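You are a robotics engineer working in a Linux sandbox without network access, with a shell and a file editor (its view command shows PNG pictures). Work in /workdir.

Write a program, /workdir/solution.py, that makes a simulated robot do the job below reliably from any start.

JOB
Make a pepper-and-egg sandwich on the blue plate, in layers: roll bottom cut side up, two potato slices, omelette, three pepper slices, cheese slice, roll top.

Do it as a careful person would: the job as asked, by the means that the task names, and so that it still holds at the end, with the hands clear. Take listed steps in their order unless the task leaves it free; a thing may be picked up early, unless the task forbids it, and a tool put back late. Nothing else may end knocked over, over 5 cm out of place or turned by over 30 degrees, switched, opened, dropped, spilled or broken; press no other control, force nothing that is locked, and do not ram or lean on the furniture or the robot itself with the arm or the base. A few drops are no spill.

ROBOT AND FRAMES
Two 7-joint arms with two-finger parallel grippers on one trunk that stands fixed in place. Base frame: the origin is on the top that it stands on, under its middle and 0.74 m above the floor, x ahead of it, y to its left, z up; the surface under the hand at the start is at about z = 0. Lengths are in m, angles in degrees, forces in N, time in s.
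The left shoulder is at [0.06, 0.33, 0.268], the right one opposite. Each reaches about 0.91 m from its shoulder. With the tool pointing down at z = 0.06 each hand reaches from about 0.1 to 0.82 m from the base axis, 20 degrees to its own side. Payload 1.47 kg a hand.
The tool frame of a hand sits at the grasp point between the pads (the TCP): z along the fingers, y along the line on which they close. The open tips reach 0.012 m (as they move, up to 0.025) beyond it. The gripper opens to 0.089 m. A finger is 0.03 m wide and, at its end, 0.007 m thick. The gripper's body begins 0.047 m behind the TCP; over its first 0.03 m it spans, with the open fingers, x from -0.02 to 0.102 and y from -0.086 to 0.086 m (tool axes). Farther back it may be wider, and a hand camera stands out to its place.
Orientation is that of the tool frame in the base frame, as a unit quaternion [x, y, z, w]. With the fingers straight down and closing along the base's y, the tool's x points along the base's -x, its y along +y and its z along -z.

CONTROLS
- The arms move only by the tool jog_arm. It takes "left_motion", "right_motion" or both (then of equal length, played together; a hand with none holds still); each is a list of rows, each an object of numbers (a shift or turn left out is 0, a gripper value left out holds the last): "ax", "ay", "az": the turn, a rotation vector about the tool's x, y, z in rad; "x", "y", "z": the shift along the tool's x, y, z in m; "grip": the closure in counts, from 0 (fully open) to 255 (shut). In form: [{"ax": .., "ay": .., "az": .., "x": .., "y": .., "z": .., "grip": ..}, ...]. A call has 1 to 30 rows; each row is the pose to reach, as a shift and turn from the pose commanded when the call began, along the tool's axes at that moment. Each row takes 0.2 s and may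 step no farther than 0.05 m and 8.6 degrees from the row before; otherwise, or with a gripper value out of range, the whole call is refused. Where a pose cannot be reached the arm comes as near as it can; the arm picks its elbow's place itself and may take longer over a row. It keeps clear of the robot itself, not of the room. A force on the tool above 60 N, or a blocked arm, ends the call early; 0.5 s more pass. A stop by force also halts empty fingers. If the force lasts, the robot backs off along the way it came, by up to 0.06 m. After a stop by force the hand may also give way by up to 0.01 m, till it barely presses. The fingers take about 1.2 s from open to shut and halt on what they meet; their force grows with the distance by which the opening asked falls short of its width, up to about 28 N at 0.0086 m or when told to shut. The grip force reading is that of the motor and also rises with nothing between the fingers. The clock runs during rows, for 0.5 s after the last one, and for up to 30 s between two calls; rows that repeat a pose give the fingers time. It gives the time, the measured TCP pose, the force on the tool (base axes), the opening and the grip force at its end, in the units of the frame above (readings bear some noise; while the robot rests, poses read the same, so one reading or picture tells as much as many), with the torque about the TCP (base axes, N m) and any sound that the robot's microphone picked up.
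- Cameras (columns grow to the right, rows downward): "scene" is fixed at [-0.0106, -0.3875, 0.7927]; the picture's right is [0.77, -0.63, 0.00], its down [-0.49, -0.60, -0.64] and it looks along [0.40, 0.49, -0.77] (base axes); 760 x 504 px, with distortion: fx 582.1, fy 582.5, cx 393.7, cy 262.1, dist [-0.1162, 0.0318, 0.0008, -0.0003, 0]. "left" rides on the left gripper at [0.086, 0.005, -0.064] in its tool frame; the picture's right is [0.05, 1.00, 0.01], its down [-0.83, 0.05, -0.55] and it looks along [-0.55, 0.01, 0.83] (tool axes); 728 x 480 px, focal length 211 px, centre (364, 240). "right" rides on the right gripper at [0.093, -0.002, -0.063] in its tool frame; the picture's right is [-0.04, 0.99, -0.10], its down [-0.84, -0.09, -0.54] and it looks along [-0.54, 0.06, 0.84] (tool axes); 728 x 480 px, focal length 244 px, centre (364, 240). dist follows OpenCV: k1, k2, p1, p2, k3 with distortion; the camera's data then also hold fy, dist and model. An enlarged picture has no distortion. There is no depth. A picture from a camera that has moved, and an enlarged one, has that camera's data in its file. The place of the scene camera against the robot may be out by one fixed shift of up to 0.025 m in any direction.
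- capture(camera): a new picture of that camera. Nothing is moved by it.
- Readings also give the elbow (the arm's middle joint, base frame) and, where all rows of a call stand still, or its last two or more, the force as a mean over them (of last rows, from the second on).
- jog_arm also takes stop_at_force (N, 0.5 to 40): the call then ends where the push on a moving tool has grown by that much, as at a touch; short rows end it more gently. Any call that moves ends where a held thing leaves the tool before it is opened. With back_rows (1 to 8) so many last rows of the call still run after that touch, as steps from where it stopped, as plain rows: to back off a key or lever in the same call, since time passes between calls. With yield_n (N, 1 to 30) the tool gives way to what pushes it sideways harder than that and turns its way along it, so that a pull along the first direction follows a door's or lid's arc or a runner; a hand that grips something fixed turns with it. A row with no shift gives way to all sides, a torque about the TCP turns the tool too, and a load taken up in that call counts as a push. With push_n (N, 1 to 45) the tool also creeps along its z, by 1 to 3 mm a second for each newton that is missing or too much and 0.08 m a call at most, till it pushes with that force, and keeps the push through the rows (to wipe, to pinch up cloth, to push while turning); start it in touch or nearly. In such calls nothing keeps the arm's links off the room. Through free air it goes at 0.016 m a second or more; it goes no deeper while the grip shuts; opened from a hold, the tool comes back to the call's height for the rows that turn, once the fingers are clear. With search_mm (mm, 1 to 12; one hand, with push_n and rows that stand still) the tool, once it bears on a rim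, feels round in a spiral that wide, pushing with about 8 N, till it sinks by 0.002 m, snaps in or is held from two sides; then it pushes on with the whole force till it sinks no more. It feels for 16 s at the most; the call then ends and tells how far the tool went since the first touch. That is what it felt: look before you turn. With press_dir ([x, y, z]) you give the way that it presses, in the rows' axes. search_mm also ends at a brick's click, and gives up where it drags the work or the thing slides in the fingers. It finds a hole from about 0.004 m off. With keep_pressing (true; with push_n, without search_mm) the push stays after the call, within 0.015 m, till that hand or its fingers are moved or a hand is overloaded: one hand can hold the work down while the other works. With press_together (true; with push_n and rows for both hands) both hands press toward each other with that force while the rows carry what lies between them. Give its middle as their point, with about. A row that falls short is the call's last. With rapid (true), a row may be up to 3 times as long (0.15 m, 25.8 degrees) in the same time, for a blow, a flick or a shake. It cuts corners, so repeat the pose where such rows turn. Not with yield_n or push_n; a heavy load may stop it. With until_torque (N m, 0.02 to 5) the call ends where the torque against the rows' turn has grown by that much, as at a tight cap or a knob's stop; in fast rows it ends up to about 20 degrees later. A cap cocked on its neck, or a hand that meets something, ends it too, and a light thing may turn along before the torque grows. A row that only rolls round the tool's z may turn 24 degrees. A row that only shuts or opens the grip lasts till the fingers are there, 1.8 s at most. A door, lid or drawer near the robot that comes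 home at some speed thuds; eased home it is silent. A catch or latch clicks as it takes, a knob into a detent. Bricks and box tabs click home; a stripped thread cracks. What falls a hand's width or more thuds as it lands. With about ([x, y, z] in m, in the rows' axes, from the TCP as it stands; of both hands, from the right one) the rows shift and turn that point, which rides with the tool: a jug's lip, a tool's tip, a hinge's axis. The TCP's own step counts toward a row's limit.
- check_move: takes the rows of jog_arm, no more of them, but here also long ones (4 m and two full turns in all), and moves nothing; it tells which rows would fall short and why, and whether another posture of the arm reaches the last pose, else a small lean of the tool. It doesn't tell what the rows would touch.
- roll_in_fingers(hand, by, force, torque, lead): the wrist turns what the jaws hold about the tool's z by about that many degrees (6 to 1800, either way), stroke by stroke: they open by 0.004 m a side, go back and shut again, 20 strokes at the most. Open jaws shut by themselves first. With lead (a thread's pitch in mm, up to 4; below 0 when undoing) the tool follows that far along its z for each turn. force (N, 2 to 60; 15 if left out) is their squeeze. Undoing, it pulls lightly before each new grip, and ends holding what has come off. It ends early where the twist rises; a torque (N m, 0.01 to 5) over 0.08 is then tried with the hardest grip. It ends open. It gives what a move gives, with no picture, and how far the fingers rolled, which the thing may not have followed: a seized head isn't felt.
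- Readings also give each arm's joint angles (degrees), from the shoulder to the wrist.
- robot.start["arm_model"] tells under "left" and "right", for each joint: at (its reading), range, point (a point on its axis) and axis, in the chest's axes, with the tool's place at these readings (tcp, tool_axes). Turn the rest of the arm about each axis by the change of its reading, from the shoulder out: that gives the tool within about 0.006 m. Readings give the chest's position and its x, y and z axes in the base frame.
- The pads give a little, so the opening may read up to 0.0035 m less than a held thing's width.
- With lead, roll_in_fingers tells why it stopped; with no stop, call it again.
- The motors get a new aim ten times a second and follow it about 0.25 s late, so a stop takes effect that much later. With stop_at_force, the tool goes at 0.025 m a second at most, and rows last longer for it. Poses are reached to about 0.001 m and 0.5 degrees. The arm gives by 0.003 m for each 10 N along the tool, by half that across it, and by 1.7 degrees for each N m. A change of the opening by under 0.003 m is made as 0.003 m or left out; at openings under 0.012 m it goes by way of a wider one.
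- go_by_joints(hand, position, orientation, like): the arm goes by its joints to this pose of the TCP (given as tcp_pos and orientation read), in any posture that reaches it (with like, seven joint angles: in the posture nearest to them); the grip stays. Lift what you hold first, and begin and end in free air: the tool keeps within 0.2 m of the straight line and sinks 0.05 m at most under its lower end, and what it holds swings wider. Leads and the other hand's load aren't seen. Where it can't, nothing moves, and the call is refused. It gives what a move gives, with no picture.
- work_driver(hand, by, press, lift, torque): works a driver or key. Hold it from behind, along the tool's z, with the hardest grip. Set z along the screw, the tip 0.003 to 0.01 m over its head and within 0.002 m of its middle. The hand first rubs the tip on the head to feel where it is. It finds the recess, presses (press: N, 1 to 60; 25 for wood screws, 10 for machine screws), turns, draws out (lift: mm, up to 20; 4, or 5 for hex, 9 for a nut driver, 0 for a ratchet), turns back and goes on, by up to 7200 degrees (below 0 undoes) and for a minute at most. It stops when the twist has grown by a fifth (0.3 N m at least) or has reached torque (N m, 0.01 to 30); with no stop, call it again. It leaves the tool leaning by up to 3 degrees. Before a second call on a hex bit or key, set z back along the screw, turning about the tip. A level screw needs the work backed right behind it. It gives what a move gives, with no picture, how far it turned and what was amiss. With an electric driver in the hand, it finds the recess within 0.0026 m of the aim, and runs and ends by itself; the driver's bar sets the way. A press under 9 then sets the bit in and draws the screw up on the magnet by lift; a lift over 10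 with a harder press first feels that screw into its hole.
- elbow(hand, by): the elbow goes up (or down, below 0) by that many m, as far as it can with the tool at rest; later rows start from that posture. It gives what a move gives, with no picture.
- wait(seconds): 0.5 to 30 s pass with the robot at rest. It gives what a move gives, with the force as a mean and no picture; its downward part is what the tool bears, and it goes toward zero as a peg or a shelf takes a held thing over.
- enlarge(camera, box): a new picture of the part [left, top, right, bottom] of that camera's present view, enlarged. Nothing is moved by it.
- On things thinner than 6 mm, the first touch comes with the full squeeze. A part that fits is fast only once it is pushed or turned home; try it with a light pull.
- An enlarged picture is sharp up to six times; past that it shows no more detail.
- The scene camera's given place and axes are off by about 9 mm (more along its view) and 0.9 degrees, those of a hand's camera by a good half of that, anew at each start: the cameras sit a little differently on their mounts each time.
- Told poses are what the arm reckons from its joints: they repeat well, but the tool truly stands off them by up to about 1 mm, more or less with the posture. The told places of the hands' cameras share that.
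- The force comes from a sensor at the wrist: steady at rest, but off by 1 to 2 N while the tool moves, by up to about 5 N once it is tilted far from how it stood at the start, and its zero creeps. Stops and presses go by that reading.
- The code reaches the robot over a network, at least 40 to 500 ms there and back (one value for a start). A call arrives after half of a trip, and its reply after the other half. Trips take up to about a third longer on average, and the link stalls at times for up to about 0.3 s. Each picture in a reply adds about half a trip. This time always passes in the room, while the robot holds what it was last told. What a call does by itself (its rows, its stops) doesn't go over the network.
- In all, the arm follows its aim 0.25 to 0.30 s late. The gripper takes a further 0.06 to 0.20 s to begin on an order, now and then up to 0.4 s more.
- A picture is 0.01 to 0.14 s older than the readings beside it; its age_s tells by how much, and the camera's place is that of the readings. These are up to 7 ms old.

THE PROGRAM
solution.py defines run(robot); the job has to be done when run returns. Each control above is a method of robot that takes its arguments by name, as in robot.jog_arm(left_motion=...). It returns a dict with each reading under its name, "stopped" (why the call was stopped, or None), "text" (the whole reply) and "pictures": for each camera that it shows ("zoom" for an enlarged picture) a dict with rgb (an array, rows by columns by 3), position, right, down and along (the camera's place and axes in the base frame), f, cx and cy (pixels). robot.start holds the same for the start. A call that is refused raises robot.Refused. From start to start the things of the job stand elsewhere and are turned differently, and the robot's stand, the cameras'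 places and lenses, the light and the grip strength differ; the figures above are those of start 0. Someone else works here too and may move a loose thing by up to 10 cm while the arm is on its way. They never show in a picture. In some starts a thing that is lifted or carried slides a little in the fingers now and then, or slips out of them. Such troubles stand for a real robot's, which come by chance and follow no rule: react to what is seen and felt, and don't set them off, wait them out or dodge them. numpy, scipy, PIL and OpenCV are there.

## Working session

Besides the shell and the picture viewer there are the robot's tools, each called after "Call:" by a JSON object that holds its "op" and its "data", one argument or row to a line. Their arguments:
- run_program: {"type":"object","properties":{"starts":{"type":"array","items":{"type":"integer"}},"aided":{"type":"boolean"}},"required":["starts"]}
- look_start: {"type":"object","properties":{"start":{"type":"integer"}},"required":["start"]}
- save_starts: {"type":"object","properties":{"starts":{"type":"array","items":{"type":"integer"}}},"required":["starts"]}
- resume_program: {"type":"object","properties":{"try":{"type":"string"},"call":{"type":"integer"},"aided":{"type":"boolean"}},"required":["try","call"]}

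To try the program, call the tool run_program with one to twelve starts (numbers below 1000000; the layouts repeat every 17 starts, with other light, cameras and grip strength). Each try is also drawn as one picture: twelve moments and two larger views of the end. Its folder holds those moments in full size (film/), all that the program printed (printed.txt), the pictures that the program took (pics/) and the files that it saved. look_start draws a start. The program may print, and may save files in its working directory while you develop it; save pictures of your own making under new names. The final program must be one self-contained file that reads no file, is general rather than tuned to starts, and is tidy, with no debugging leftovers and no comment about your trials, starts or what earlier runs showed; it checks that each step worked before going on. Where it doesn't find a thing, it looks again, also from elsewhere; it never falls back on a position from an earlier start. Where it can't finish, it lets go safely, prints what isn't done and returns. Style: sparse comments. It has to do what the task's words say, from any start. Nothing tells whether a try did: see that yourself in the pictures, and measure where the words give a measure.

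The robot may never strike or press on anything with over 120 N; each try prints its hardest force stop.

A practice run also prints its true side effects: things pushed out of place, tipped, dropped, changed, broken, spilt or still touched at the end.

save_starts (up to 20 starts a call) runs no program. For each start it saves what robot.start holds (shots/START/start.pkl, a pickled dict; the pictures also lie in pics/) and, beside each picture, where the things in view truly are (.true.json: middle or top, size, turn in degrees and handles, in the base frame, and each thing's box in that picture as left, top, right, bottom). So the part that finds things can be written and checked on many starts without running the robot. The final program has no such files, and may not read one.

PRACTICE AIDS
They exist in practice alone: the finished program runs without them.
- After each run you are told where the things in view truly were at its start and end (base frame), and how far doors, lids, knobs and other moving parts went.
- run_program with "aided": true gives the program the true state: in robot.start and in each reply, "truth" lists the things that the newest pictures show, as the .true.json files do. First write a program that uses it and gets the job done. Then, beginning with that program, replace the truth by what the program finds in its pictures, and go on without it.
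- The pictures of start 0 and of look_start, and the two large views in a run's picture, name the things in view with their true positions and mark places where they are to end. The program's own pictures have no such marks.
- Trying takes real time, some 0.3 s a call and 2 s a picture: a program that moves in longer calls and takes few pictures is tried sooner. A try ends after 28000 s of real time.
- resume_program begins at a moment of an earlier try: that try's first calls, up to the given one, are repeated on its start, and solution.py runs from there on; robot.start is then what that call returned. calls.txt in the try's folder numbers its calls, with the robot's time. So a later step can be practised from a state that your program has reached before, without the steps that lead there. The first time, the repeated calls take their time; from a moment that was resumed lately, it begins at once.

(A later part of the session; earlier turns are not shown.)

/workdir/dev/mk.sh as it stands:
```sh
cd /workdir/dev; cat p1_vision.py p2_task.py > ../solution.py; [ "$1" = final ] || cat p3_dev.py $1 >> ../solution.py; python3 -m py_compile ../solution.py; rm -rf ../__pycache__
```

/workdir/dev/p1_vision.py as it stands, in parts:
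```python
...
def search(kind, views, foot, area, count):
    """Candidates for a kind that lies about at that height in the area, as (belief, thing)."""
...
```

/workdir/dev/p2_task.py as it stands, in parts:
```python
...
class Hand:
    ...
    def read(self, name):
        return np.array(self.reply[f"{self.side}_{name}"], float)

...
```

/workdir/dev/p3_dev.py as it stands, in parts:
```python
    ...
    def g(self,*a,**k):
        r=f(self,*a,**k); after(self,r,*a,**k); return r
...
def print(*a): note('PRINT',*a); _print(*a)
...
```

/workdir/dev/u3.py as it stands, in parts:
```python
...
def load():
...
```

Call:
{"op": "run_program", "data": {
  "starts": [340000,17,68,612000,340017],
  "aided": true
}}

```text
start 340000: the program ran to its end; ended at 299 s after 163 calls; force stops 0; side effects: none; picture: runs/087_start340000/film.png
truly, at the start (base frame, m): roll bottom middle [0.545, 0.188, 0.009], turned 91.0 degrees; potato slice middle [0.345, -0.279, 0.021], turned -19.0 degrees; potato slice middle [0.44, -0.273, 0.021], turned -7.0 degrees; omelette middle [0.261, -0.18, 0.023], turned 91.0 degrees; roasted pepper slice middle [0.33, -0.156, 0.02], turned -48.0 degrees; roasted pepper slice middle [0.376, -0.144, 0.02], turned 125.0 degrees; roasted pepper slice middle [0.446, -0.178, 0.02], turned -83.0 degrees; cheese slice middle [0.245, 0.243, 0.038], turned 107.0 degrees; roll top middle [0.168, 0.214, 0.019], turned 90.0 degrees; blue oval plate middle [0.312, 0.048, 0.02], turned -74.0 degrees; beech cutting board middle [0.34, 0.001, 0.006], turned -89.0 degrees; cheddar block middle [0.242, 0.247, 0.024], turned 97.0 degrees; black griddle middle [0.339, -0.207, 0.018], turned 87.0 degrees
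truly, at the end (base frame, m): roll bottom middle [0.545, 0.188, 0.009], turned 91.0 degrees; potato slice middle [0.346, -0.279, 0.021], turned -20.0 degrees; potato slice middle [0.44, -0.273, 0.021], turned -8.0 degrees; omelette middle [0.261, -0.18, 0.023], turned 91.0 degrees; roasted pepper slice middle [0.331, -0.156, 0.02], turned -48.0 degrees; roasted pepper slice middle [0.376, -0.144, 0.02], turned 125.0 degrees; roasted pepper slice middle [0.446, -0.178, 0.02], turned -83.0 degrees; cheese slice middle [0.246, 0.243, 0.038], turned 107.0 degrees; roll top middle [0.313, 0.046, 0.03], turned -74.0 degrees; blue oval plate middle [0.313, 0.048, 0.02], turned -74.0 degrees; beech cutting board middle [0.341, 0.001, 0.006], turned -89.0 degrees; cheddar block middle [0.244, 0.247, 0.024], turned 97.0 degrees; black griddle middle [0.34, -0.207, 0.018], turned 87.0 degrees
0 left slant 20 g 1.8 [172.2 212.0 22.4] y90 t10 s[158.6 57.8] ERR [0.2 -2.0 2.4] y0 t-3 |  [0.8 -2.5 2.5] y0 t-3 |  [1.8 -1.8 2.8] y0 t-4
1 left slant 20 g 1.6 [170.5 212.0 15.8] y90 t8 s[159.0 57.8] ERR [-1.5 -3.0 1.8] y0 t8 |  [-1.9 -2.6 1.5] y0 t8 |  [-1.2 -3.4 1.7] y-0 t-8
2 right the roll top slipped out of the fingers

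start 17: the program ran to its end; ended at 327 s after 152 calls; force stops 0; side effects: none; picture: runs/087_start17/film.png
truly, at the start (base frame, m): roll bottom middle [0.545, 0.188, 0.009], turned 91.0 degrees; potato slice middle [0.345, -0.279, 0.021], turned -19.0 degrees; potato slice middle [0.44, -0.273, 0.021], turned -7.0 degrees; omelette middle [0.261, -0.18, 0.023], turned 91.0 degrees; roasted pepper slice middle [0.33, -0.156, 0.02], turned -48.0 degrees; roasted pepper slice middle [0.376, -0.144, 0.02], turned 125.0 degrees; roasted pepper slice middle [0.446, -0.178, 0.02], turned -83.0 degrees; cheese slice middle [0.245, 0.243, 0.038], turned 107.0 degrees; roll top middle [0.168, 0.214, 0.019], turned 90.0 degrees; blue oval plate middle [0.312, 0.048, 0.02], turned -74.0 degrees; black griddle middle [0.339, -0.207, 0.018], turned 87.0 degrees; cheddar block middle [0.242, 0.247, 0.024], turned 97.0 degrees; beech cutting board middle [0.34, 0.001, 0.006], turned -89.0 degrees
truly, at the end (base frame, m): roll bottom middle [0.545, 0.188, 0.009], turned 91.0 degrees; potato slice middle [0.346, -0.279, 0.021], turned -19.0 degrees; potato slice middle [0.44, -0.273, 0.021], turned -7.0 degrees; omelette middle [0.261, -0.18, 0.023], turned 91.0 degrees; roasted pepper slice middle [0.331, -0.156, 0.02], turned -48.0 degrees; roasted pepper slice middle [0.376, -0.144, 0.02], turned 125.0 degrees; roasted pepper slice middle [0.446, -0.178, 0.02], turned -83.0 degrees; cheese slice middle [0.245, 0.243, 0.038], turned 107.0 degrees; roll top middle [0.17, 0.214, 0.014], turned 90.0 degrees; blue oval plate middle [0.312, 0.048, 0.02], turned -74.0 degrees; cheddar block middle [0.243, 0.247, 0.024], turned 97.0 degrees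; beech cutting board middle [0.341, 0.001, 0.006], turned -89.0 degrees
0 left slant 20 g 1.5 [171.9 212.7 22.4] y90 t10 s[158.2 57.7] ERR [0.9 -2.3 1.4] y0 t-3 |  [0.8 -1.2 2.1] y1 t-4 |  [1.1 -1.8 0.7] y1 t-4
1 left the roll top slipped out of the fingers
2 right the roll top slipped out of the fingers

start 68: the program ran to its end; ended at 259 s after 160 calls; force stops 0; side effects: none; picture: runs/087_start68/film.png
truly, at the start (base frame, m): roll bottom middle [0.545, 0.188, 0.009], turned 91.0 degrees; potato slice middle [0.345, -0.279, 0.021], turned -19.0 degrees; potato slice middle [0.44, -0.273, 0.021], turned -7.0 degrees; omelette middle [0.261, -0.18, 0.023], turned 91.0 degrees; roasted pepper slice middle [0.33, -0.156, 0.02], turned -48.0 degrees; roasted pepper slice middle [0.376, -0.144, 0.02], turned 125.0 degrees; roasted pepper slice middle [0.446, -0.178, 0.02], turned -83.0 degrees; cheese slice middle [0.245, 0.243, 0.038], turned 107.0 degrees; roll top middle [0.168, 0.214, 0.019], turned 90.0 degrees; blue oval plate middle [0.312, 0.048, 0.02], turned -74.0 degrees; black griddle middle [0.339, -0.207, 0.018], turned 87.0 degrees; beech cutting board middle [0.34, 0.001, 0.006], turned -89.0 degrees; cheddar block middle [0.242, 0.247, 0.024], turned 97.0 degrees
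truly, at the end (base frame, m): roll bottom middle [0.545, 0.188, 0.009], turned 91.0 degrees; potato slice middle [0.346, -0.279, 0.021], turned -19.0 degrees; omelette middle [0.261, -0.18, 0.023], turned 91.0 degrees; roasted pepper slice middle [0.331, -0.156, 0.02], turned -48.0 degrees; roasted pepper slice middle [0.376, -0.144, 0.02], turned 125.0 degrees; roasted pepper slice middle [0.446, -0.178, 0.02], turned -83.0 degrees; cheese slice middle [0.245, 0.243, 0.038], turned 107.0 degrees; roll top middle [0.311, 0.051, 0.03], turned 106.0 degrees; blue oval plate middle [0.312, 0.048, 0.02], turned -74.0 degrees; beech cutting board middle [0.341, 0.001, 0.006], turned -89.0 degrees; cheddar block middle [0.243, 0.247, 0.024], turned 97.0 degrees; black griddle middle [0.339, -0.207, 0.018], turned 87.0 degrees; napkin middle [0.152, -0.535, 0.017], its own corners [[0.2, -0.508, 0.001], [0.248, -0.583, 0.001], [0.148, -0.604, 0.001], [0.072, -0.41, 0.001]], 33% lying open
0 left slant 20 g 3.3 [172.7 212.4 22.8] y91 t10 s[158.0 58.4] ERR [0.7 -2.6 1.8] y1 t-3 |  [0.9 -2.5 2.9] y1 t-3 |  [1.4 -1.7 2.9] y1 t-4
1 left slant 10 g 2.6 [170.1 213.1 17.1] y91 t9 s[158.1 58.4] ERR [-1.9 -1.9 3.1] y0 t8 |  [-1.7 -2.0 2.5] y0 t8 |  [-1.6 -2.5 3.6] y-0 t-10
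2 left slant 20 g 2.6 [169.5 213.4 17.6] y92 t7 s[157.7 59.2] ERR [-1.5 -2.6 2.6] y1 t7 |  [-1.9 -2.0 2.9] y1 t7 |  [-0.9 -2.6 3.2] y1 t-7

start 612000: the program ran to its end; ended at 286 s after 148 calls; force stops 0; side effects: none; picture: runs/087_start612000/film.png
truly, at the start (base frame, m): roll bottom middle [0.545, 0.188, 0.009], turned 91.0 degrees; potato slice middle [0.345, -0.279, 0.021], turned -19.0 degrees; potato slice middle [0.44, -0.273, 0.021], turned -7.0 degrees; omelette middle [0.261, -0.18, 0.023], turned 91.0 degrees; roasted pepper slice middle [0.33, -0.156, 0.02], turned -48.0 degrees; roasted pepper slice middle [0.376, -0.144, 0.02], turned 125.0 degrees; roasted pepper slice middle [0.446, -0.178, 0.02], turned -83.0 degrees; cheese slice middle [0.245, 0.243, 0.038], turned 107.0 degrees; roll top middle [0.169, 0.214, 0.019], turned 90.0 degrees; blue oval plate middle [0.312, 0.048, 0.02], turned -74.0 degrees; black griddle middle [0.339, -0.207, 0.018], turned 87.0 degrees; beech cutting board middle [0.34, 0.001, 0.006], turned -89.0 degrees; cheddar block middle [0.242, 0.247, 0.024], turned 97.0 degrees
truly, at the end (base frame, m): roll bottom middle [0.545, 0.188, 0.009], turned 91.0 degrees; potato slice middle [0.346, -0.279, 0.021], turned -20.0 degrees; potato slice middle [0.44, -0.273, 0.021], turned -8.0 degrees; omelette middle [0.261, -0.18, 0.023], turned 91.0 degrees; roasted pepper slice middle [0.331, -0.156, 0.02], turned -48.0 degrees; roasted pepper slice middle [0.376, -0.144, 0.02], turned 125.0 degrees; roasted pepper slice middle [0.446, -0.178, 0.02], turned -83.0 degrees; cheese slice middle [0.246, 0.243, 0.038], turned 107.0 degrees; roll top middle [0.313, 0.046, 0.03], turned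 -74.0 degrees; blue oval plate middle [0.312, 0.048, 0.02], turned -74.0 degrees; beech cutting board middle [0.341, 0.001, 0.006], turned -89.0 degrees; cheddar block middle [0.243, 0.247, 0.024], turned 97.0 degrees; black griddle middle [0.34, -0.207, 0.018], turned 87.0 degrees
0 left slant 20 g 1.4 [173.6 212.9 21.1] y90 t10 s[158.4 58.0] ERR [0.6 -2.1 1.1] y0 t-4 |  [0.2 -1.5 1.2] y0 t-4 |  [0.9 -0.9 1.2] y0 t-4
1 left the roll top slipped out of the fingers
2 right slant 20 g 1.5 [169.9 212.2 16.5] y89 t4 s[158.0 57.3] ERR [-0.1 -2.8 1.5] y0 t4 |  [-0.6 -2.9 1.8] y0 t4 |  [-0.1 3.3 2.2] y-0 t-4

start 340017: the program ran to its end; ended at 274 s after 160 calls; force stops 0; side effects: none; picture: runs/087_start340017/film.png
truly, at the start (base frame, m): roll bottom middle [0.545, 0.188, 0.009], turned 91.0 degrees; potato slice middle [0.345, -0.279, 0.021], turned -19.0 degrees; potato slice middle [0.44, -0.273, 0.021], turned -7.0 degrees; omelette middle [0.261, -0.18, 0.023], turned 91.0 degrees; roasted pepper slice middle [0.33, -0.156, 0.02], turned -48.0 degrees; roasted pepper slice middle [0.376, -0.144, 0.02], turned 125.0 degrees; roasted pepper slice middle [0.446, -0.178, 0.02], turned -83.0 degrees; cheese slice middle [0.245, 0.243, 0.038], turned 107.0 degrees; roll top middle [0.168, 0.214, 0.019], turned 90.0 degrees; blue oval plate middle [0.312, 0.048, 0.02], turned -74.0 degrees; black griddle middle [0.339, -0.207, 0.018], turned 87.0 degrees; cheddar block middle [0.242, 0.247, 0.024], turned 97.0 degrees; beech cutting board middle [0.34, 0.001, 0.006], turned -89.0 degrees
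truly, at the end (base frame, m): roll bottom middle [0.545, 0.188, 0.009], turned 91.0 degrees; omelette middle [0.261, -0.18, 0.023], turned 91.0 degrees; cheese slice middle [0.245, 0.243, 0.038], turned 107.0 degrees; roll top middle [0.31, 0.05, 0.03], turned 105.0 degrees; blue oval plate middle [0.312, 0.048, 0.02], turned -74.0 degrees; beech cutting board middle [0.34, 0.001, 0.006], turned -89.0 degrees; cheddar block middle [0.242, 0.247, 0.024], turned 97.0 degrees; black griddle middle [0.339, -0.207, 0.018], turned 87.0 degrees; napkin middle [0.152, -0.535, 0.017], its own corners [[0.2, -0.508, 0.001], [0.248, -0.583, 0.001], [0.148, -0.604, 0.001], [0.072, -0.41, 0.001]], 33% lying open
0 left slant 10 g 2.1 [173.8 212.5 21.9] y91 t10 s[157.4 57.9] ERR [0.8 -1.5 1.9] y1 t-4 |  [1.0 -2.3 2.0] y1 t-4 |  [1.8 -1.7 1.6] y-0 t-5
1 left slant 20 g 2.1 [174.4 212.2 23.2] y90 t10 s[157.9 57.5] ERR [0.4 -2.8 2.2] y0 t-3 |  [0.0 -2.3 2.1] y0 t-3 |  [1.0 -2.1 2.2] y0 t-3
2 left slant 25 g 1.9 [175.2 211.9 22.2] y90 t10 s[157.8 57.6] ERR [0.2 -3.1 2.2] y0 t-4 |  [0.9 -3.6 2.1] y0 t-4 |  [1.7 -2.6 2.2] y-0 t-4
```

```bash
cd /workdir; for r in 087_start17 087_start340000 087_start612000; do echo == $r; grep -v "^    b0\.[0-9]*  [^rb]\|^    b0.*roll bot\|^update\|settled\|close\|carry\|is_gone" runs/$r/notes.txt | cut -c1-150 | tail -n +8; done
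```

```text
== 087_start17
  feel True left [0.3 -0.2 4.9] t146.8 [165.9 219.3 34.0] w50.1/49.0 g1.3 Fz-1.0
    b0.95  blue plate [311.5 48.4 19.9] y106 t0 s[227.6 140.1] ERR [-0.5 0.4 -0.1] y-0 t0
    b0.82  roll top [166.9 213.3 14.5] y90 t6 s[158.6 57.7] ERR [-2.1 -0.7 0.5] y0 t6
GRIP left (0, 0) merit 12.0 gaps 14.0 lean -10
  #16 confirm b0.76 v1.0 d[-0.8 -0.4 -0.1] roll top [167.3 212.6 14.5] y90 t6 s[158.0 57.6] ERR [-1.7 -1.4 0.5] y0 t6
  feel True left [-0.8 -0.3 10.0] t193.3 [166.0 219.3 28.2] w71.6/71.7 g0.1 Fz0.5
  #17 confirm b0.75 v1.0 d[0.1 -0.2 -0.0] roll top [167.5 212.7 14.5] y90 t6 s[158.4 57.7] ERR [-1.5 -1.3 0.5] y0 t6
  pinch 48.3 True t199.5 [168.3 219.3 33.8] w49.1/48.3 g1.3 Fz0.2 left [107 -84 -77 180 -80  96  18]
  STOP stopped in row 3 (left hand): the held thing left the tool; the commanded p t204.4 [167.6 219.0 46.7] w48.4/48.3 g0.2 Fz0.3
    b0.94  blue plate [311.5 48.4 19.9] y106 t0 s[227.6 140.1] ERR [-0.5 0.4 -0.1] y-0 t0
    b0.83  roll top [167.0 213.1 14.2] y90 t6 s[158.8 57.7] ERR [-2.0 -0.9 0.2] y0 t6
PRINT 1 left the roll top slipped out of the fingers
GRIP right (0, 0) merit 12.0 gaps 14.0 lean -20
  #22 confirm b0.72 v0.9 d[-0.5 -0.8 -0.1] roll top [167.8 212.6 14.2] y91 t6 s[157.9 57.7] ERR [-1.2 -1.4 0.2] y1 t6
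  feel True left [-1.4 0.1 9.7] t274.8 [165.8 220.4 29.3] w72.0/71.7 g0.7 Fz0.8
  #23 confirm b0.69 v1.0 d[0.2 -0.2 -0.1] roll top [168.1 212.8 14.2] y90 t6 s[157.3 58.2] ERR [-0.9 -1.2 0.2] y0 t6
  pinch 48.4 True t282.7 [168.4 220.2 35.2] w49.1/48.4 g1.1 Fz0.5 right [  59   28   16  124  -45    9 -157]
  STOP stopped in row 4 (right hand): the held thing left the tool; the commanded  t287.5 [167.7 220.3 52.2] w48.4/48.4 g0.2 Fz0.3
    b0.92  blue plate [311.5 48.4 19.9] y106 t0 s[227.6 140.1] ERR [-0.5 0.4 -0.1] y-0 t0
    b0.80  roll top [168.1 214.7 14.9] y91 t7 s[158.5 57.3] ERR [-1.9 0.7 0.9] y1 t7
PRINT 2 right the roll top slipped out of the fingers
== 087_start340000
  feel True left [0.2 0.1 4.3] t123.5 [166.2 219.2 33.1] w49.6/49.1 g1.1 Fz-0.3
    b0.96  blue plate [311.4 47.9 21.0] y106 t0 s[228.2 140.4] ERR [-0.6 -0.1 1.0] y-0 t0
    b0.78  roll top [166.5 213.3 14.7] y90 t8 s[159.0 57.8] ERR [-2.5 -0.7 0.7] y-0 t8
GRIP left (0, 0) merit 12.0 gaps 14.0 lean -20
  #16 confirm b0.72 v1.0 d[-1.5 -0.2 -0.2] roll top [166.7 211.9 14.5] y90 t8 s[157.4 58.0] ERR [-2.3 -2.1 0.5] y0 t8
  feel True left [-0.9 -0.3 8.3] t161.0 [165.1 219.3 28.2] w71.7/71.8 g0.1 Fz0.5
  #17 confirm b0.55 v1.0 d[1.1 0.1 0.2] roll top [166.6 212.9 14.7] y90 t8 s[159.2 58.0] ERR [-2.4 -1.1 0.7] y0 t8
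  pinch 48.8 True t164.8 [167.8 218.9 34.3] w49.3/48.8 g1.9 Fz1.2 left [ 57 -28   9 179 -16  45 -10]
  feel True left [0.3 -0.2 6.0] t184.7 [164.1 218.8 34.0] w49.3/48.8 g1.2 Fz-0.6
    b0.96  blue plate [311.4 47.9 21.0] y106 t0 s[228.2 140.4] ERR [-1.6 -0.1 1.0] y-0 t0
    b0.76  roll top [167.3 214.2 14.4] y90 t3 s[159.5 57.8] ERR [-0.7 -0.8 0.4] y-0 t3
GRIP right (0, 0) merit 12.0 gaps 14.0 lean -20
  #24 confirm b0.79 v0.8 d[-2.2 -0.4 -0.1] roll top [167.7 212.0 14.2] y90 t3 s[159.3 57.6] ERR [-0.3 -3.0 0.2] y-0 t3
  feel True left [-0.6 -0.0 11.9] t233.7 [166.9 219.7 31.5] w72.1/71.8 g0.1 Fz1.2
  #25 confirm b0.62 v0.9 d[-0.9 -0.3 0.4] roll top [167.9 211.1 14.6] y90 t3 s[156.9 57.7] ERR [-0.1 -3.9 0.6] y-0 t3
  STOP stopped in row 3 (right hand): the held thing left the tool; the commanded  t237.2 [167.2 220.0 38.1] w41.5/47.5 g8.8 Fz3.2
  pinch 47.5 True t240.9 [167.2 219.9 37.8] w48.3/47.5 g0.9 Fz0.1 right [  45   31   30  123  -48   13 -156]
  feel True left [0.1 0.8 42.3] t280.8 [314.1 40.3 54.0] w42.5/47.5 g12.3 Fz0.1
    b0.89  blue plate [311.4 47.9 21.0] y106 t0 s[228.2 140.4] ERR [-1.6 -0.1 1.0] y-0 t0
    b0.92  roll top [311.7 44.6 29.8] y106 t4 s[160.1 56.9] ERR [-1.3 -1.4 -0.2] y-0 t4
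PRINT 2 right the roll top slipped out of the fingers
== 087_start612000
  feel True left [0.4 0.5 3.8] t135.0 [167.2 220.5 33.1] w49.6/49.1 g1.1 Fz-0.9
    b0.97  blue plate [311.9 48.1 19.7] y106 t1 s[228.3 140.2] ERR [-0.1 0.1 -0.3] y-0 t1
    b0.80  roll top [167.4 213.8 14.8] y91 t8 s[158.2 57.7] ERR [-1.6 -1.2 0.8] y-0 t8
GRIP left (0, 0) merit 12.0 gaps 14.0 lean -10
  #16 confirm b0.75 v1.0 d[-1.1 0.1 -0.2] roll top [167.3 212.8 14.6] y91 t8 s[157.0 57.6] ERR [-1.7 -2.2 0.6] y-0 t8
  feel True left [-0.9 -0.8 8.2] t174.3 [165.9 219.0 26.6] w71.6/71.7 g0.0 Fz-0.5
  #17 confirm b0.56 v1.0 d[0.9 -0.3 0.1] roll top [167.6 213.7 14.8] y90 t8 s[158.3 57.7] ERR [-1.4 -1.3 0.8] y-1 t8
  pinch 48.5 True t178.8 [168.4 219.6 32.5] w49.6/48.5 g1.6 Fz1.2 left [111 -97 -83 181 -86 111  22]
  STOP stopped in row 5 (left hand): the held thing left the tool; the commanded p t182.9 [168.4 219.3 67.0] w48.4/48.5 g0.0 Fz-0.3
    b0.97  blue plate [311.9 48.1 19.7] y106 t1 s[228.3 140.2] ERR [-0.1 0.1 -0.3] y-0 t1
    b0.80  roll top [168.0 214.1 15.1] y89 t4 s[158.0 57.3] ERR [-1.0 -0.9 1.1] y-0 t4
PRINT 1 left the roll top slipped out of the fingers
GRIP right (0, 0) merit 12.0 gaps 14.0 lean -20
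  #22 confirm b0.71 v1.0 d[-1.8 -0.2 -0.3] roll top [168.2 212.3 14.7] y89 t4 s[155.8 57.1] ERR [-0.8 -2.7 0.7] y0 t4
  feel True left [-1.0 -0.0 10.6] t246.2 [166.9 219.9 30.9] w72.0/71.3 g0.2 Fz0.8
  #23 confirm b0.57 v1.0 d[0.9 -0.3 0.0] roll top [168.5 213.1 14.8] y89 t4 s[157.5 57.4] ERR [-0.5 -1.9 0.8] y-0 t4
  pinch 47.6 True t251.2 [168.6 220.1 36.0] w48.0/47.6 g1.8 Fz0.6 right [  54   29   21  124  -44   10 -157]
  feel True left [-0.4 0.5 8.8] t279.5 [313.7 40.6 51.6] w48.0/47.6 g1.1 Fz-0.1
```

```bash
cd /workdir; grep -A32 "#25 confirm" runs/087_start340000/notes.txt | cut -c1-170; sed -n '/^12[0-9] /,$p' runs/087_start340000/calls.txt | tr '\n' ';'
```

```text
  #25 confirm b0.62 v0.9 d[-0.9 -0.3 0.4] roll top [167.9 211.1 14.6] y90 t3 s[156.9 57.7] ERR [-0.1 -3.9 0.6] y-0 t3
  STOP stopped in row 3 (right hand): the held thing left the tool; the commanded  t237.2 [167.2 220.0 38.1] w41.5/47.5 g8.8 Fz3.2
    close t238.8 [167.2 219.9 37.8] w48.3/47.5 g1.0 Fz0.3
    settled t239.8 [167.2 219.9 37.8] w48.3/47.5 g0.7 Fz-0.1
  pinch 47.5 True t240.9 [167.2 219.9 37.8] w48.3/47.5 g0.9 Fz0.1 right [  45   31   30  123  -48   13 -156]
    settled t243.0 [167.0 220.1 39.4] w48.3/47.5 g0.5 Fz-0.1
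  carry [0.3 0.1 -0.2] t248.9 [167.3 220.2 124.8] w48.3/47.5 g0.7 Fz-0.2
  carry [0.0 -0.2 -0.1] t255.4 [380.0 155.8 124.8] w48.3/47.5 g0.8 Fz-0.2
  carry [0.3 -0.2 0.3] t265.0 [380.3 155.8 125.2] w48.3/47.5 g0.7 Fz0.0
  feel True left [0.1 0.8 42.3] t280.8 [314.1 40.3 54.0] w42.5/47.5 g12.3 Fz0.1
  #28 is_gone b0.93 v1.0 d[0.8 0.1 0.1] pepper slice [373.8 -144.5 22.1] y124 t0 s[64.1 19.0] ERR [-2.2 -0.5 2.1] y-1 t0
  #28 is_gone b0.93 v1.0 d[0.4 -0.0 -0.2] pepper slice [328.2 -155.6 22.2] y131 t0 s[63.6 18.9] ERR [-2.8 0.4 2.2] y-1 t0
update [28, 29, 30]
    b0.89  blue plate [311.4 47.9 21.0] y106 t0 s[228.2 140.4] ERR [-1.6 -0.1 1.0] y-0 t0
    b0.92  pepper slice [374.4 -145.1 22.0] y125 t0 s[64.0 18.9] ERR [-1.6 -1.1 2.0] y-0 t0
    b0.93  roll bottom [545.9 187.3 8.9] y91 t0 s[160.5 58.7] ERR [0.9 -0.7 -0.1] y0 t0
    b0.88  pepper slice [444.4 -178.5 22.0] y97 t0 s[62.7 19.7] ERR [-1.6 -0.5 2.0] y-0 t0
    b0.89  pepper slice [328.4 -155.9 22.4] y131 t0 s[63.7 18.9] ERR [-2.6 0.1 2.4] y-1 t0
    b0.63  potato slice [344.3 -280.1 22.0] y160 t0 s[62.8 45.1] ERR [-1.7 -1.1 1.0] y-0 t0
    b0.82  potato slice [438.6 -274.1 22.2] y171 t0 s[62.8 44.8] ERR [-1.4 -1.1 1.2] y-1 t0
    b0.82  omelette [258.9 -181.3 24.1] y91 t0 s[139.5 55.2] ERR [-2.1 -1.3 1.1] y0 t0
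    b0.77  cheese slice [244.6 242.9 38.6] y108 t0 s[125.4 50.6] ERR [-1.4 -0.1 0.6] y1 t0
    b0.68  griddle [354.6 -209.4 16.4] y177 t0 s[256.7 238.3] ERR [14.6 -2.4 -1.6] y-90 t0
    b0.92  roll top [311.7 44.6 29.8] y106 t4 s[160.1 56.9] ERR [-1.3 -1.4 -0.2] y-0 t4
PRINT 2 right the roll top slipped out of the fingers
120 227.6 s jog_arm;121 229.0 s jog_arm;122 232.7 s jog_arm;123 233.7 s jog_arm;124 234.7 s jog_arm;125 234.8 s capture;126 237.2 s jog_arm;127 238.8 s wait;128 239.8 s wait;129 240.9 s wait;130 241.9 s jog_arm;131 243.0 s wait;132 243.0 s capture;133 245.7 s jog_arm;134 246.7 s wait;135 247.8 s wait;136 248.9 s wait;137 248.9 s capture;138 251.8 s jog_arm;139 254.4 s jog_arm;140 255.4 s wait;141 261.8 s jog_arm;142 262.9 s wait;143 264.0 s wait;144 265.0 s wait;145 267.0 s jog_arm;146 268.1 s wait;147 269.1 s wait;148 270.2 s wait;149 271.3 s wait;150 272.3 s wait;151 273.4 s wait;152 277.8 s jog_arm;153 279.7 s jog_arm;154 280.8 s jog_arm;155 282.2 s jog_arm;156 284.2 s jog_arm;157 286.0 s jog_arm;158 291.4 s jog_arm;159 291.4 s capture;160 295.3 s jog_arm;161 295.4 s capture;162 299.2 s jog_arm;163 299.3 s capture;
```

```bash
cd /workdir; python3 - <<'E'
import glob,json,re
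seen={}
for f in glob.glob('shots/*/**/*.true.json',recursive=True):
    s=int(f.split('/')[1]); d=json.load(open(f))
    for t in (d if isinstance(d,list) else d.get('things',[])):
        if t.get('tilt',0)>=3 and 'size' in t: seen.setdefault((s%17,t['name']),(t['tilt'],t.get('centre'),t.get('yaw')))
for k in sorted(seen): print(k,seen[k])
E
```

```text
(0, 'roll top') (12, [0.168, 0.214, 0.019], 90.0)
(1, 'roll top') (12, [0.46, -0.044, 0.02], 71.0)
(4, 'roll bottom') (12, [0.531, 0.015, 0.007], 113.0)
(5, 'roll bottom') (7, [0.523, 0.082, 0.006], 148.0)
(7, 'roll bottom') (6, [0.554, 0.22, 0.008], -176.0)
(7, 'roll top') (8, [0.522, 0.026, 0.015], 135.0)
(8, 'roll top') (8, [0.385, 0.281, 0.019], 87.0)
(9, 'roll bottom') (6, [0.574, 0.147, 0.013], -176.0)
(9, 'roll top') (7, [0.55, 0.281, 0.022], -11.0)
(10, 'roll bottom') (15, [0.49, 0.315, 0.011], 37.0)
(10, 'roll top') (15, [0.227, -0.001, 0.013], 102.0)
(11, 'roll bottom') (7, [0.514, 0.186, 0.008], -19.0)
(12, 'roll bottom') (14, [0.489, 0.071, 0.008], 96.0)
(16, 'roll bottom') (10, [0.55, 0.145, 0.01], 51.0)
```

```bash
cd /workdir; bash dev/mk.sh
```

```text
(no output)
```

Call:
{"op": "run_program", "data": {
  "starts": [612000,612001,612004,612007,612008,612010,340012,340016]
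}}

```text
start 612000: the program ran to its end; ended at 574 s after 314 calls; force stops 0; side effects: none; picture: runs/088_start612000/film.png
truly, at the start (base frame, m): roll bottom middle [0.545, 0.188, 0.009], turned 91.0 degrees; potato slice middle [0.345, -0.279, 0.021], turned -19.0 degrees; potato slice middle [0.44, -0.273, 0.021], turned -7.0 degrees; omelette middle [0.261, -0.18, 0.023], turned 91.0 degrees; roasted pepper slice middle [0.33, -0.156, 0.02], turned -48.0 degrees; roasted pepper slice middle [0.376, -0.144, 0.02], turned 125.0 degrees; roasted pepper slice middle [0.446, -0.178, 0.02], turned -83.0 degrees; cheese slice middle [0.245, 0.243, 0.038], turned 107.0 degrees; roll top middle [0.169, 0.214, 0.019], turned 90.0 degrees; blue oval plate middle [0.312, 0.048, 0.02], turned -74.0 degrees; black griddle middle [0.339, -0.207, 0.018], turned 87.0 degrees; beech cutting board middle [0.34, 0.001, 0.006], turned -89.0 degrees; cheddar block middle [0.242, 0.247, 0.024], turned 97.0 degrees
truly, at the end (base frame, m): roll bottom middle [0.312, 0.048, 0.025], turned 106.0 degrees; potato slice middle [0.322, 0.013, 0.039], turned -74.0 degrees; potato slice middle [0.303, 0.083, 0.039], turned 106.0 degrees; omelette middle [0.312, 0.049, 0.052], turned 106.0 degrees; roasted pepper slice middle [0.323, 0.014, 0.064], turned 16.0 degrees; roasted pepper slice middle [0.313, 0.048, 0.064], turned -164.0 degrees; roasted pepper slice middle [0.305, 0.084, 0.064], turned 15.0 degrees; cheese slice middle [0.311, 0.048, 0.071], turned 105.0 degrees; roll top middle [0.311, 0.05, 0.087], turned 105.0 degrees; blue oval plate middle [0.312, 0.048, 0.02], turned -74.0 degrees; black griddle middle [0.339, -0.207, 0.018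], turned 87.0 degrees; beech cutting board middle [0.34, 0.001, 0.006], turned -89.0 degrees; cheddar block middle [0.242, 0.247, 0.024], turned 98.0 degrees
Trying again: the roll bottom slipped out of the fingers.

start 612001: the program ran to its end; ended at 505 s after 282 calls; force stops 0; side effects: none; picture: runs/088_start612001/film.png
truly, at the start (base frame, m): roll bottom middle [0.339, 0.295, 0.018], turned 87.0 degrees; potato slice middle [0.315, -0.305, 0.019], turned 137.0 degrees; potato slice middle [0.389, -0.345, 0.019], turned -23.0 degrees; omelette middle [0.237, -0.266, 0.021], turned 88.0 degrees; roasted pepper slice middle [0.318, -0.204, 0.018], turned -98.0 degrees; roasted pepper slice middle [0.363, -0.228, 0.018], turned -69.0 degrees; roasted pepper slice middle [0.406, -0.235, 0.018], turned 120.0 degrees; cheese slice middle [0.232, 0.186, 0.037], turned -99.0 degrees; roll top middle [0.461, -0.044, 0.02], turned 71.0 degrees; blue oval plate middle [0.287, -0.008, 0.018], turned -104.0 degrees; black griddle middle [0.306, -0.266, 0.016], turned 90.0 degrees; beech cutting board middle [0.305, -0.043, 0.004], turned -90.0 degrees; cheddar block middle [0.23, 0.187, 0.022], turned 92.0 degrees
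truly, at the end (base frame, m): roll bottom middle [0.29, -0.007, 0.023], turned 77.0 degrees; potato slice middle [0.282, -0.042, 0.037], turned -102.0 degrees; omelette middle [0.291, -0.006, 0.05], turned 77.0 degrees; roasted pepper slice middle [0.3, 0.027, 0.062], turned -14.0 degrees; roasted pepper slice middle [0.281, -0.042, 0.062], turned 167.0 degrees; roasted pepper slice middle [0.289, -0.008, 0.062], turned -14.0 degrees; cheese slice middle [0.289, -0.008, 0.069], turned -102.0 degrees; roll top middle [0.289, -0.008, 0.085], turned 76.0 degrees; blue oval plate middle [0.287, -0.008, 0.018], turned -104.0 degrees; black griddle middle [0.306, -0.266, 0.016], turned 90.0 degrees; beech cutting board middle [0.305, -0.043, 0.004], turned -90.0 degrees; cheddar block middle [0.23, 0.187, 0.022], turned 92.0 degrees

start 612004: the program ran to its end; ended at 601 s after 355 calls; force stops 0; side effects: none; picture: runs/088_start612004/film.png
truly, at the start (base frame, m): roll bottom middle [0.531, 0.015, 0.007], turned 113.0 degrees; potato slice middle [0.413, -0.276, 0.012], turned 68.0 degrees; potato slice middle [0.427, -0.2, 0.012], turned -121.0 degrees; omelette middle [0.343, -0.354, 0.014], turned -168.0 degrees; roasted pepper slice middle [0.287, -0.29, 0.011], turned -15.0 degrees; roasted pepper slice middle [0.284, -0.24, 0.011], turned 180.0 degrees; roasted pepper slice middle [0.294, -0.191, 0.011], turned 168.0 degrees; cheese slice middle [0.297, 0.199, 0.029], turned -174.0 degrees; roll top middle [0.465, 0.294, 0.016], turned -10.0 degrees; blue oval plate middle [0.322, -0.023, 0.011], turned -76.0 degrees; black griddle middle [0.363, -0.284, 0.009], turned -177.0 degrees; beech cutting board middle [0.366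, -0.052, -0.004], turned -93.0 degrees; cheddar block middle [0.294, 0.194, 0.014], turned 161.0 degrees
truly, at the end (base frame, m): roll bottom middle [0.322, -0.024, 0.016], turned 104.0 degrees; potato slice middle [0.314, 0.01, 0.03], turned 105.0 degrees; potato slice middle [0.332, -0.06, 0.03], turned -74.0 degrees; omelette middle [0.322, -0.026, 0.043], turned -76.0 degrees; roasted pepper slice middle [0.32, -0.024, 0.055], turned -166.0 degrees; roasted pepper slice middle [0.314, 0.011, 0.055], turned 14.0 degrees; roasted pepper slice middle [0.331, -0.059, 0.055], turned -166.0 degrees; cheese slice middle [0.322, -0.023, 0.062], turned -76.0 degrees; roll top middle [0.322, -0.024, 0.078], turned -76.0 degrees; blue oval plate middle [0.322, -0.023, 0.011], turned -76.0 degrees; black griddle middle [0.363, -0.284, 0.009], turned -177.0 degrees; beech cutting board middle [0.366, -0.052, -0.004], turned -93.0 degrees; cheddar block middle [0.294, 0.194, 0.014], turned 161.0 degrees
Trying again: the potato slice slipped out of the fingers.
Trying again: the roll top slipped out of the fingers.

start 612007: the program ran to its end; ended at 551 s after 286 calls; force stops 0; side effects: none; picture: runs/088_start612007/film.png
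truly, at the start (base frame, m): roll bottom middle [0.554, 0.22, 0.008], turned -176.0 degrees; potato slice middle [0.357, -0.324, 0.014], turned 73.0 degrees; potato slice middle [0.434, -0.3, 0.014], turned 60.0 degrees; omelette middle [0.288, -0.255, 0.016], turned -92.0 degrees; roasted pepper slice middle [0.351, -0.206, 0.013], turned 64.0 degrees; roasted pepper slice middle [0.395, -0.206, 0.013], turned -102.0 degrees; roasted pepper slice middle [0.451, -0.208, 0.013], turned 99.0 degrees; cheese slice middle [0.275, 0.248, 0.031], turned 82.0 degrees; roll top middle [0.522, 0.026, 0.015], turned 135.0 degrees; blue oval plate middle [0.339, -0.008, 0.013], turned -89.0 degrees; beech cutting board middle [0.355, -0.023, -0.002], turned -92.0 degrees; black griddle middle [0.35, -0.255, 0.011], turned 90.0 degrees; cheddar block middle [0.276, 0.246, 0.016], turned 73.0 degrees
truly, at the end (base frame, m): roll bottom middle [0.339, -0.009, 0.018], turned 91.0 degrees; omelette middle [0.34, -0.009, 0.045], turned -89.0 degrees; roasted pepper slice middle [0.337, 0.027, 0.057], turned -178.0 degrees; roasted pepper slice middle [0.34, -0.046, 0.057], turned -177.0 degrees; cheese slice middle [0.339, -0.009, 0.063], turned 90.0 degrees; roll top middle [0.339, -0.01, 0.079], turned 91.0 degrees; blue oval plate middle [0.339, -0.008, 0.013], turned -89.0 degrees; beech cutting board middle [0.355, -0.023, -0.002], turned -92.0 degrees; black griddle middle [0.35, -0.255, 0.011], turned 90.0 degrees; cheddar block middle [0.276, 0.246, 0.016], turned 73.0 degrees

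start 612008: the program ran to its end; ended at 535 s after 271 calls; force stops 0; side effects: none; picture: runs/088_start612008/film.png
truly, at the start (base frame, m): roll bottom middle [0.3, -0.315, 0.018], turned 101.0 degrees; potato slice middle [0.373, -0.325, 0.015], turned 73.0 degrees; potato slice middle [0.454, -0.351, 0.015], turned -55.0 degrees; omelette middle [0.415, 0.083, 0.013], turned 96.0 degrees; roasted pepper slice middle [0.345, -0.257, 0.014], turned -76.0 degrees; roasted pepper slice middle [0.405, -0.223, 0.014], turned -90.0 degrees; roasted pepper slice middle [0.439, -0.242, 0.014], turned -84.0 degrees; cheese slice middle [0.198, 0.132, 0.033], turned 88.0 degrees; roll top middle [0.385, 0.281, 0.019], turned 87.0 degrees; blue oval plate middle [0.296, -0.049, 0.014], turned -85.0 degrees; black griddle middle [0.36, -0.295, 0.012], turned 97.0 degrees; beech cutting board middle [0.326, -0.075, 0.0], turned -83.0 degrees; cheddar block middle [0.201, 0.132, 0.018], turned -94.0 degrees
truly, at the end (base frame, m): roll bottom middle [0.296, -0.047, 0.019], turned 95.0 degrees; potato slice middle [0.293, -0.012, 0.033], turned 96.0 degrees; potato slice middle [0.299, -0.083, 0.033], turned -83.0 degrees; omelette middle [0.296, -0.042, 0.046], turned 95.0 degrees; roasted pepper slice middle [0.292, -0.011, 0.058], turned -175.0 degrees; roasted pepper slice middle [0.301, -0.081, 0.058], turned 5.0 degrees; roasted pepper slice middle [0.296, -0.046, 0.058], turned 5.0 degrees; roll top middle [0.296, -0.047, 0.081], turned 95.0 degrees; blue oval plate middle [0.296, -0.049, 0.014], turned -85.0 degrees; black griddle middle [0.36, -0.295, 0.012], turned 97.0 degrees; beech cutting board middle [0.326, -0.075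, 0.0], turned -83.0 degrees; cheddar block middle [0.201, 0.132, 0.018], turned -94.0 degrees

start 612010: the program ran to its end; ended at 571 s after 280 calls; force stops 0; side effects: none; picture: runs/088_start612010/film.png
truly, at the start (base frame, m): roll bottom middle [0.49, 0.315, 0.011], turned 37.0 degrees; potato slice middle [0.441, -0.333, 0.013], turned -48.0 degrees; potato slice middle [0.51, -0.335, 0.013], turned -142.0 degrees; omelette middle [0.352, -0.291, 0.015], turned 119.0 degrees; roasted pepper slice middle [0.39, -0.217, 0.011], turned -117.0 degrees; roasted pepper slice middle [0.451, -0.228, 0.011], turned -94.0 degrees; roasted pepper slice middle [0.51, -0.233, 0.011], turned -50.0 degrees; cheese slice middle [0.29, 0.18, 0.029], turned 0.0 degrees; roll top middle [0.227, -0.001, 0.013], turned 102.0 degrees; blue oval plate middle [0.374, -0.043, 0.011], turned -71.0 degrees; cheddar block middle [0.29, 0.183, 0.015], turned 160.0 degrees; black griddle middle [0.421, -0.277, 0.01], turned 101.0 degrees; beech cutting board middle [0.394, -0.045, -0.003], turned -85.0 degrees
truly, at the end (base frame, m): roll bottom middle [0.375, -0.041, 0.016], turned 110.0 degrees; potato slice middle [0.386, -0.075, 0.031], turned -159.0 degrees; omelette middle [0.375, -0.041, 0.044], turned 109.0 degrees; roasted pepper slice middle [0.375, -0.039, 0.055], turned 19.0 degrees; roasted pepper slice middle [0.362, -0.007, 0.056], turned 20.0 degrees; roasted pepper slice middle [0.385, -0.074, 0.055], turned -161.0 degrees; cheese slice middle [0.375, -0.041, 0.062], turned 110.0 degrees; roll top middle [0.374, -0.04, 0.078], turned 109.0 degrees; blue oval plate middle [0.374, -0.043, 0.011], turned -71.0 degrees; cheddar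 block middle [0.29, 0.183, 0.015], turned 160.0 degrees; black griddle middle [0.421, -0.278, 0.01], turned 101.0 degrees; beech cutting board middle [0.394, -0.045, -0.003], turned -85.0 degrees
Trying again: the omelette is no longer where it was seen.

start 340012: the program ran to its end; ended at 549 s after 321 calls; force stops 0; side effects: none; picture: runs/088_start340012/film.png
truly, at the start (base frame, m): roll bottom middle [0.489, 0.071, 0.008], turned 96.0 degrees; potato slice middle [0.295, -0.342, 0.015], turned -78.0 degrees; potato slice middle [0.37, -0.341, 0.015], turned -88.0 degrees; omelette middle [0.225, -0.268, 0.017], turned -88.0 degrees; roasted pepper slice middle [0.295, -0.217, 0.014], turned -78.0 degrees; roasted pepper slice middle [0.349, -0.186, 0.014], turned -110.0 degrees; roasted pepper slice middle [0.38, -0.235, 0.014], turned -92.0 degrees; cheese slice middle [0.224, 0.213, 0.033], turned 12.0 degrees; roll top middle [0.402, 0.28, 0.019], turned -64.0 degrees; blue oval plate middle [0.297, -0.009, 0.014], turned -85.0 degrees; black griddle middle [0.291, -0.26, 0.012], turned 87.0 degrees; cheddar block middle [0.226, 0.216, 0.018], turned 18.0 degrees; beech cutting board middle [0.314, -0.03, -0.001], turned -91.0 degrees
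truly, at the end (base frame, m): roll bottom middle [0.298, -0.009, 0.018], turned 95.0 degrees; potato slice middle [0.302, -0.046, 0.033], turned -83.0 degrees; omelette middle [0.297, -0.008, 0.046], turned -85.0 degrees; roasted pepper slice middle [0.294, 0.03, 0.058], turned -175.0 degrees; roasted pepper slice middle [0.302, -0.044, 0.058], turned 5.0 degrees; roasted pepper slice middle [0.296, -0.008, 0.058], turned -175.0 degrees; cheese slice middle [0.298, -0.008, 0.065], turned 94.0 degrees; roll top middle [0.297, -0.009, 0.081], turned -84.0 degrees; blue oval plate middle [0.297, -0.009, 0.014], turned -85.0 degrees; black griddle middle [0.291, -0.26, 0.012], turned 87.0 degrees; cheddar block middle [0.226, 0.216, 0.018], turned 18.0 degrees; beech cutting board middle [0.314, -0.03, -0.001], turned -91.0 degrees
Trying again: the cheese slice slipped out of the fingers.

start 340016: the program ran to its end; ended at 694 s after 349 calls; force stops 0; side effects: none; picture: runs/088_start340016/film.png
truly, at the start (base frame, m): roll bottom middle [0.55, 0.145, 0.01], turned 51.0 degrees; potato slice middle [0.336, -0.313, 0.015], turned 149.0 degrees; potato slice middle [0.411, -0.296, 0.015], turned -28.0 degrees; omelette middle [0.264, -0.225, 0.016], turned -98.0 degrees; roasted pepper slice middle [0.349, -0.164, 0.013], turned 68.0 degrees; roasted pepper slice middle [0.382, -0.189, 0.013], turned 47.0 degrees; roasted pepper slice middle [0.438, -0.199, 0.013], turned -150.0 degrees; cheese slice middle [0.3, 0.245, 0.033], turned -104.0 degrees; roll top middle [0.4, 0.252, 0.019], turned -84.0 degrees; blue oval plate middle [0.341, 0.025, 0.014], turned -92.0 degrees; cheddar block middle [0.296, 0.247, 0.018],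 turned 84.0 degrees; black griddle middle [0.334, -0.233, 0.011], turned 84.0 degrees; beech cutting board middle [0.362, -0.008, 0.0], turned -96.0 degrees
truly, at the end (base frame, m): roll bottom middle [0.342, 0.026, 0.018], turned -92.0 degrees; potato slice middle [0.341, -0.012, 0.033], turned 179.0 degrees; omelette middle [0.342, 0.024, 0.046], turned -91.0 degrees; roasted pepper slice middle [0.341, 0.027, 0.058], turned 179.0 degrees; roasted pepper slice middle [0.343, -0.009, 0.058], turned 179.0 degrees; roasted pepper slice middle [0.342, 0.062, 0.058], turned -2.0 degrees; roll top middle [0.342, 0.027, 0.081], turned -92.0 degrees; blue oval plate middle [0.341, 0.025, 0.014], turned -92.0 degrees; cheddar block middle [0.299, 0.246, 0.018], turned 84.0 degrees; black griddle middle [0.334, -0.233, 0.011], turned 84.0 degrees; beech cutting board middle [0.362, -0.008, 0.0], turned -96.0 degrees
Trying again: the pepper slice is no longer where it was seen.
Trying again: the cheese slice slipped out of the fingers.
```

```bash
cd /workdir; python3 - <<'E'
import glob,re
for f in sorted(glob.glob('runs/088*/notes.txt')):
    out=[]
    for b in open(f).read().split('GRIP ')[1:]:
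        k=re.search(r'confirm b\S+ v\S+ d\[.*?\] (\w+(?: \w+)?) \[.*?\] y\S+ t(\d+)',b); p=re.search(r'pinch \S+ True.* g(\S+)',b)
        if k and p:
            gs=[float(x) for x in re.findall(r' g(\d+\.\d)',b)]
            out.append(f"{k[1].replace(' slice','').replace('roll ','')[:3]}(t{k[2]}) {p[1]}/{max(gs)}{'!' if 'slipped' in b else ''}")
    print(f[14:20],' '.join(out))
E
grep -B14 -m1 "^update \[[0-9][0-9]" runs/088_start612000/notes.txt | cut -c1-160
```

```text
340012 bot(t13) 3.6/3.7 pot(t0) 4.7/7.7 pot(t0) 4.8/8.5 ome(t0) 6.5/12.4 pep(t0) 4.7/7.1 pep(t0) 5.1/5.1 pep(t0) 5.2/6.5 che(t0) 4.9/8.5! che(t0) 4.5/5.2 top(t0) 4.5/4.8
340016 bot(t10) 4.3/4.3 pot(t0) 5.2/11.4 pot(t0) 4.8/10.6 ome(t0) 5.5/7.6 pep(t0) 5.5/5.5 pep(t0) 6.9/7.0 pep(t0) 4.9/7.0 che(t0) 4.6/8.5! che(t0) 3.4/4.2 top(t0) 4.6/4.6
612000 bot(t1) 2.7/2.7! bot(t0) 3.1/3.1 pot(t0) 5.7/6.6 pot(t0) 6.0/6.5 ome(t0) 8.2/12.7 pep(t0) 7.6/7.7 pep(t0) 5.9/7.6 pep(t0) 5.6/7.3 che(t0) 6.0/7.0 top(t10) 1.3/2.4
612001 bot(t0) 5.0/5.0 pot(t0) 6.1/9.8 pot(t0) 6.0/10.9 ome(t0) 7.1/9.6 pep(t1) 7.0/7.7 pep(t0) 6.8/10.6 pep(t0) 6.6/10.5 che(t0) 3.6/8.1 top(t8) 4.8/5.2
612004 bot(t12) 2.2/3.0 pot(t0) 3.7/9.5 pot(t0) 4.1/10.6! pot(t0) 6.1/9.4 ome(t0) 6.0/7.5 pep(t0) 5.8/7.3 pep(t0) 5.9/7.4 pep(t0) 7.4/7.4 che(t0) 6.4/7.1 top(t1) 2.7/3.2! top(t1) 2.9/3.2
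612007 bot(t6) 2.8/2.8 pot(t0) 5.0/9.6 pot(t0) 5.1/11.9 ome(t0) 8.2/12.3 pep(t1) 6.8/9.6 pep(t1) 7.2/8.0 pep(t0) 7.4/8.2 che(t0) 5.6/8.7 top(t7) 2.7/3.0
612008 bot(t0) 1.5/1.7 pot(t0) 4.4/7.7 pot(t0) 5.0/7.8 ome(t0) 5.4/7.1 pep(t0) 4.9/7.4 pep(t0) 5.2/5.9 pep(t1) 4.5/6.7 che(t0) 6.1/6.1 top(t8) 3.0/3.0
612010 bot(t13) 2.2/2.3 pot(t0) 6.4/6.4 pot(t0) 3.4/7.0 ome(t0) 6.6/7.4 pep(t0) 6.8/8.1 pep(t0) 5.1/5.1 pep(t0) 4.7/5.1 che(t0) 6.6/7.2 top(t15) 2.1/2.2
    b0.86  potato slice [440.1 -273.7 20.8] y171 t0 s[63.2 44.9]
    b0.81  omelette [260.2 -180.8 23.4] y91 t0 s[139.3 55.2]
    b0.77  roll top [169.3 213.2 20.7] y91 t10 s[158.1 57.7]
    b0.73  griddle [355.6 -208.6 16.7] y177 t0 s[256.7 237.6]
GRIP left (0, 0) merit 12.0 gaps 14.0 lean -0
  #8 confirm b0.88 v1.0 d[-0.0 0.8 0.1] roll bottom [545.2 188.2 8.7] y91 t1 s[160.7 58.7]
  feel True left [-0.2 -0.6 3.7] t107.5 [544.9 187.6 18.5] w72.8/72.4 g0.2 Fz0.4
  #9 confirm b0.91 v0.7 d[0.2 0.0 0.1] roll bottom [545.2 188.4 8.9] y91 t1 s[161.0 58.6]
    close t110.9 [545.3 188.6 25.8] w50.8/50.1 g2.3 Fz1.9
    settled t112.0 [545.2 188.6 25.7] w50.8/50.1 g2.7 Fz1.7
  pinch 50.1 True t112.0 [545.2 188.6 25.7] w50.8/50.1 g2.7 Fz1.7 left [ 27  25 -11 121   8  33 -78]
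    settled t114.3 [545.2 188.4 26.3] w50.8/50.1 g1.5 Fz-0.8
  STOP stopped in row 8 (left hand): the held thing left the tool; the commanded p t116.6 [545.5 188.2 86.3] w50.0/50.1 g0.0 Fz-0.2
    settled t117.8 [545.6 188.2 86.3] w50.0/50.1 g0.1 Fz-0.2
update [10, 11, 12]
```

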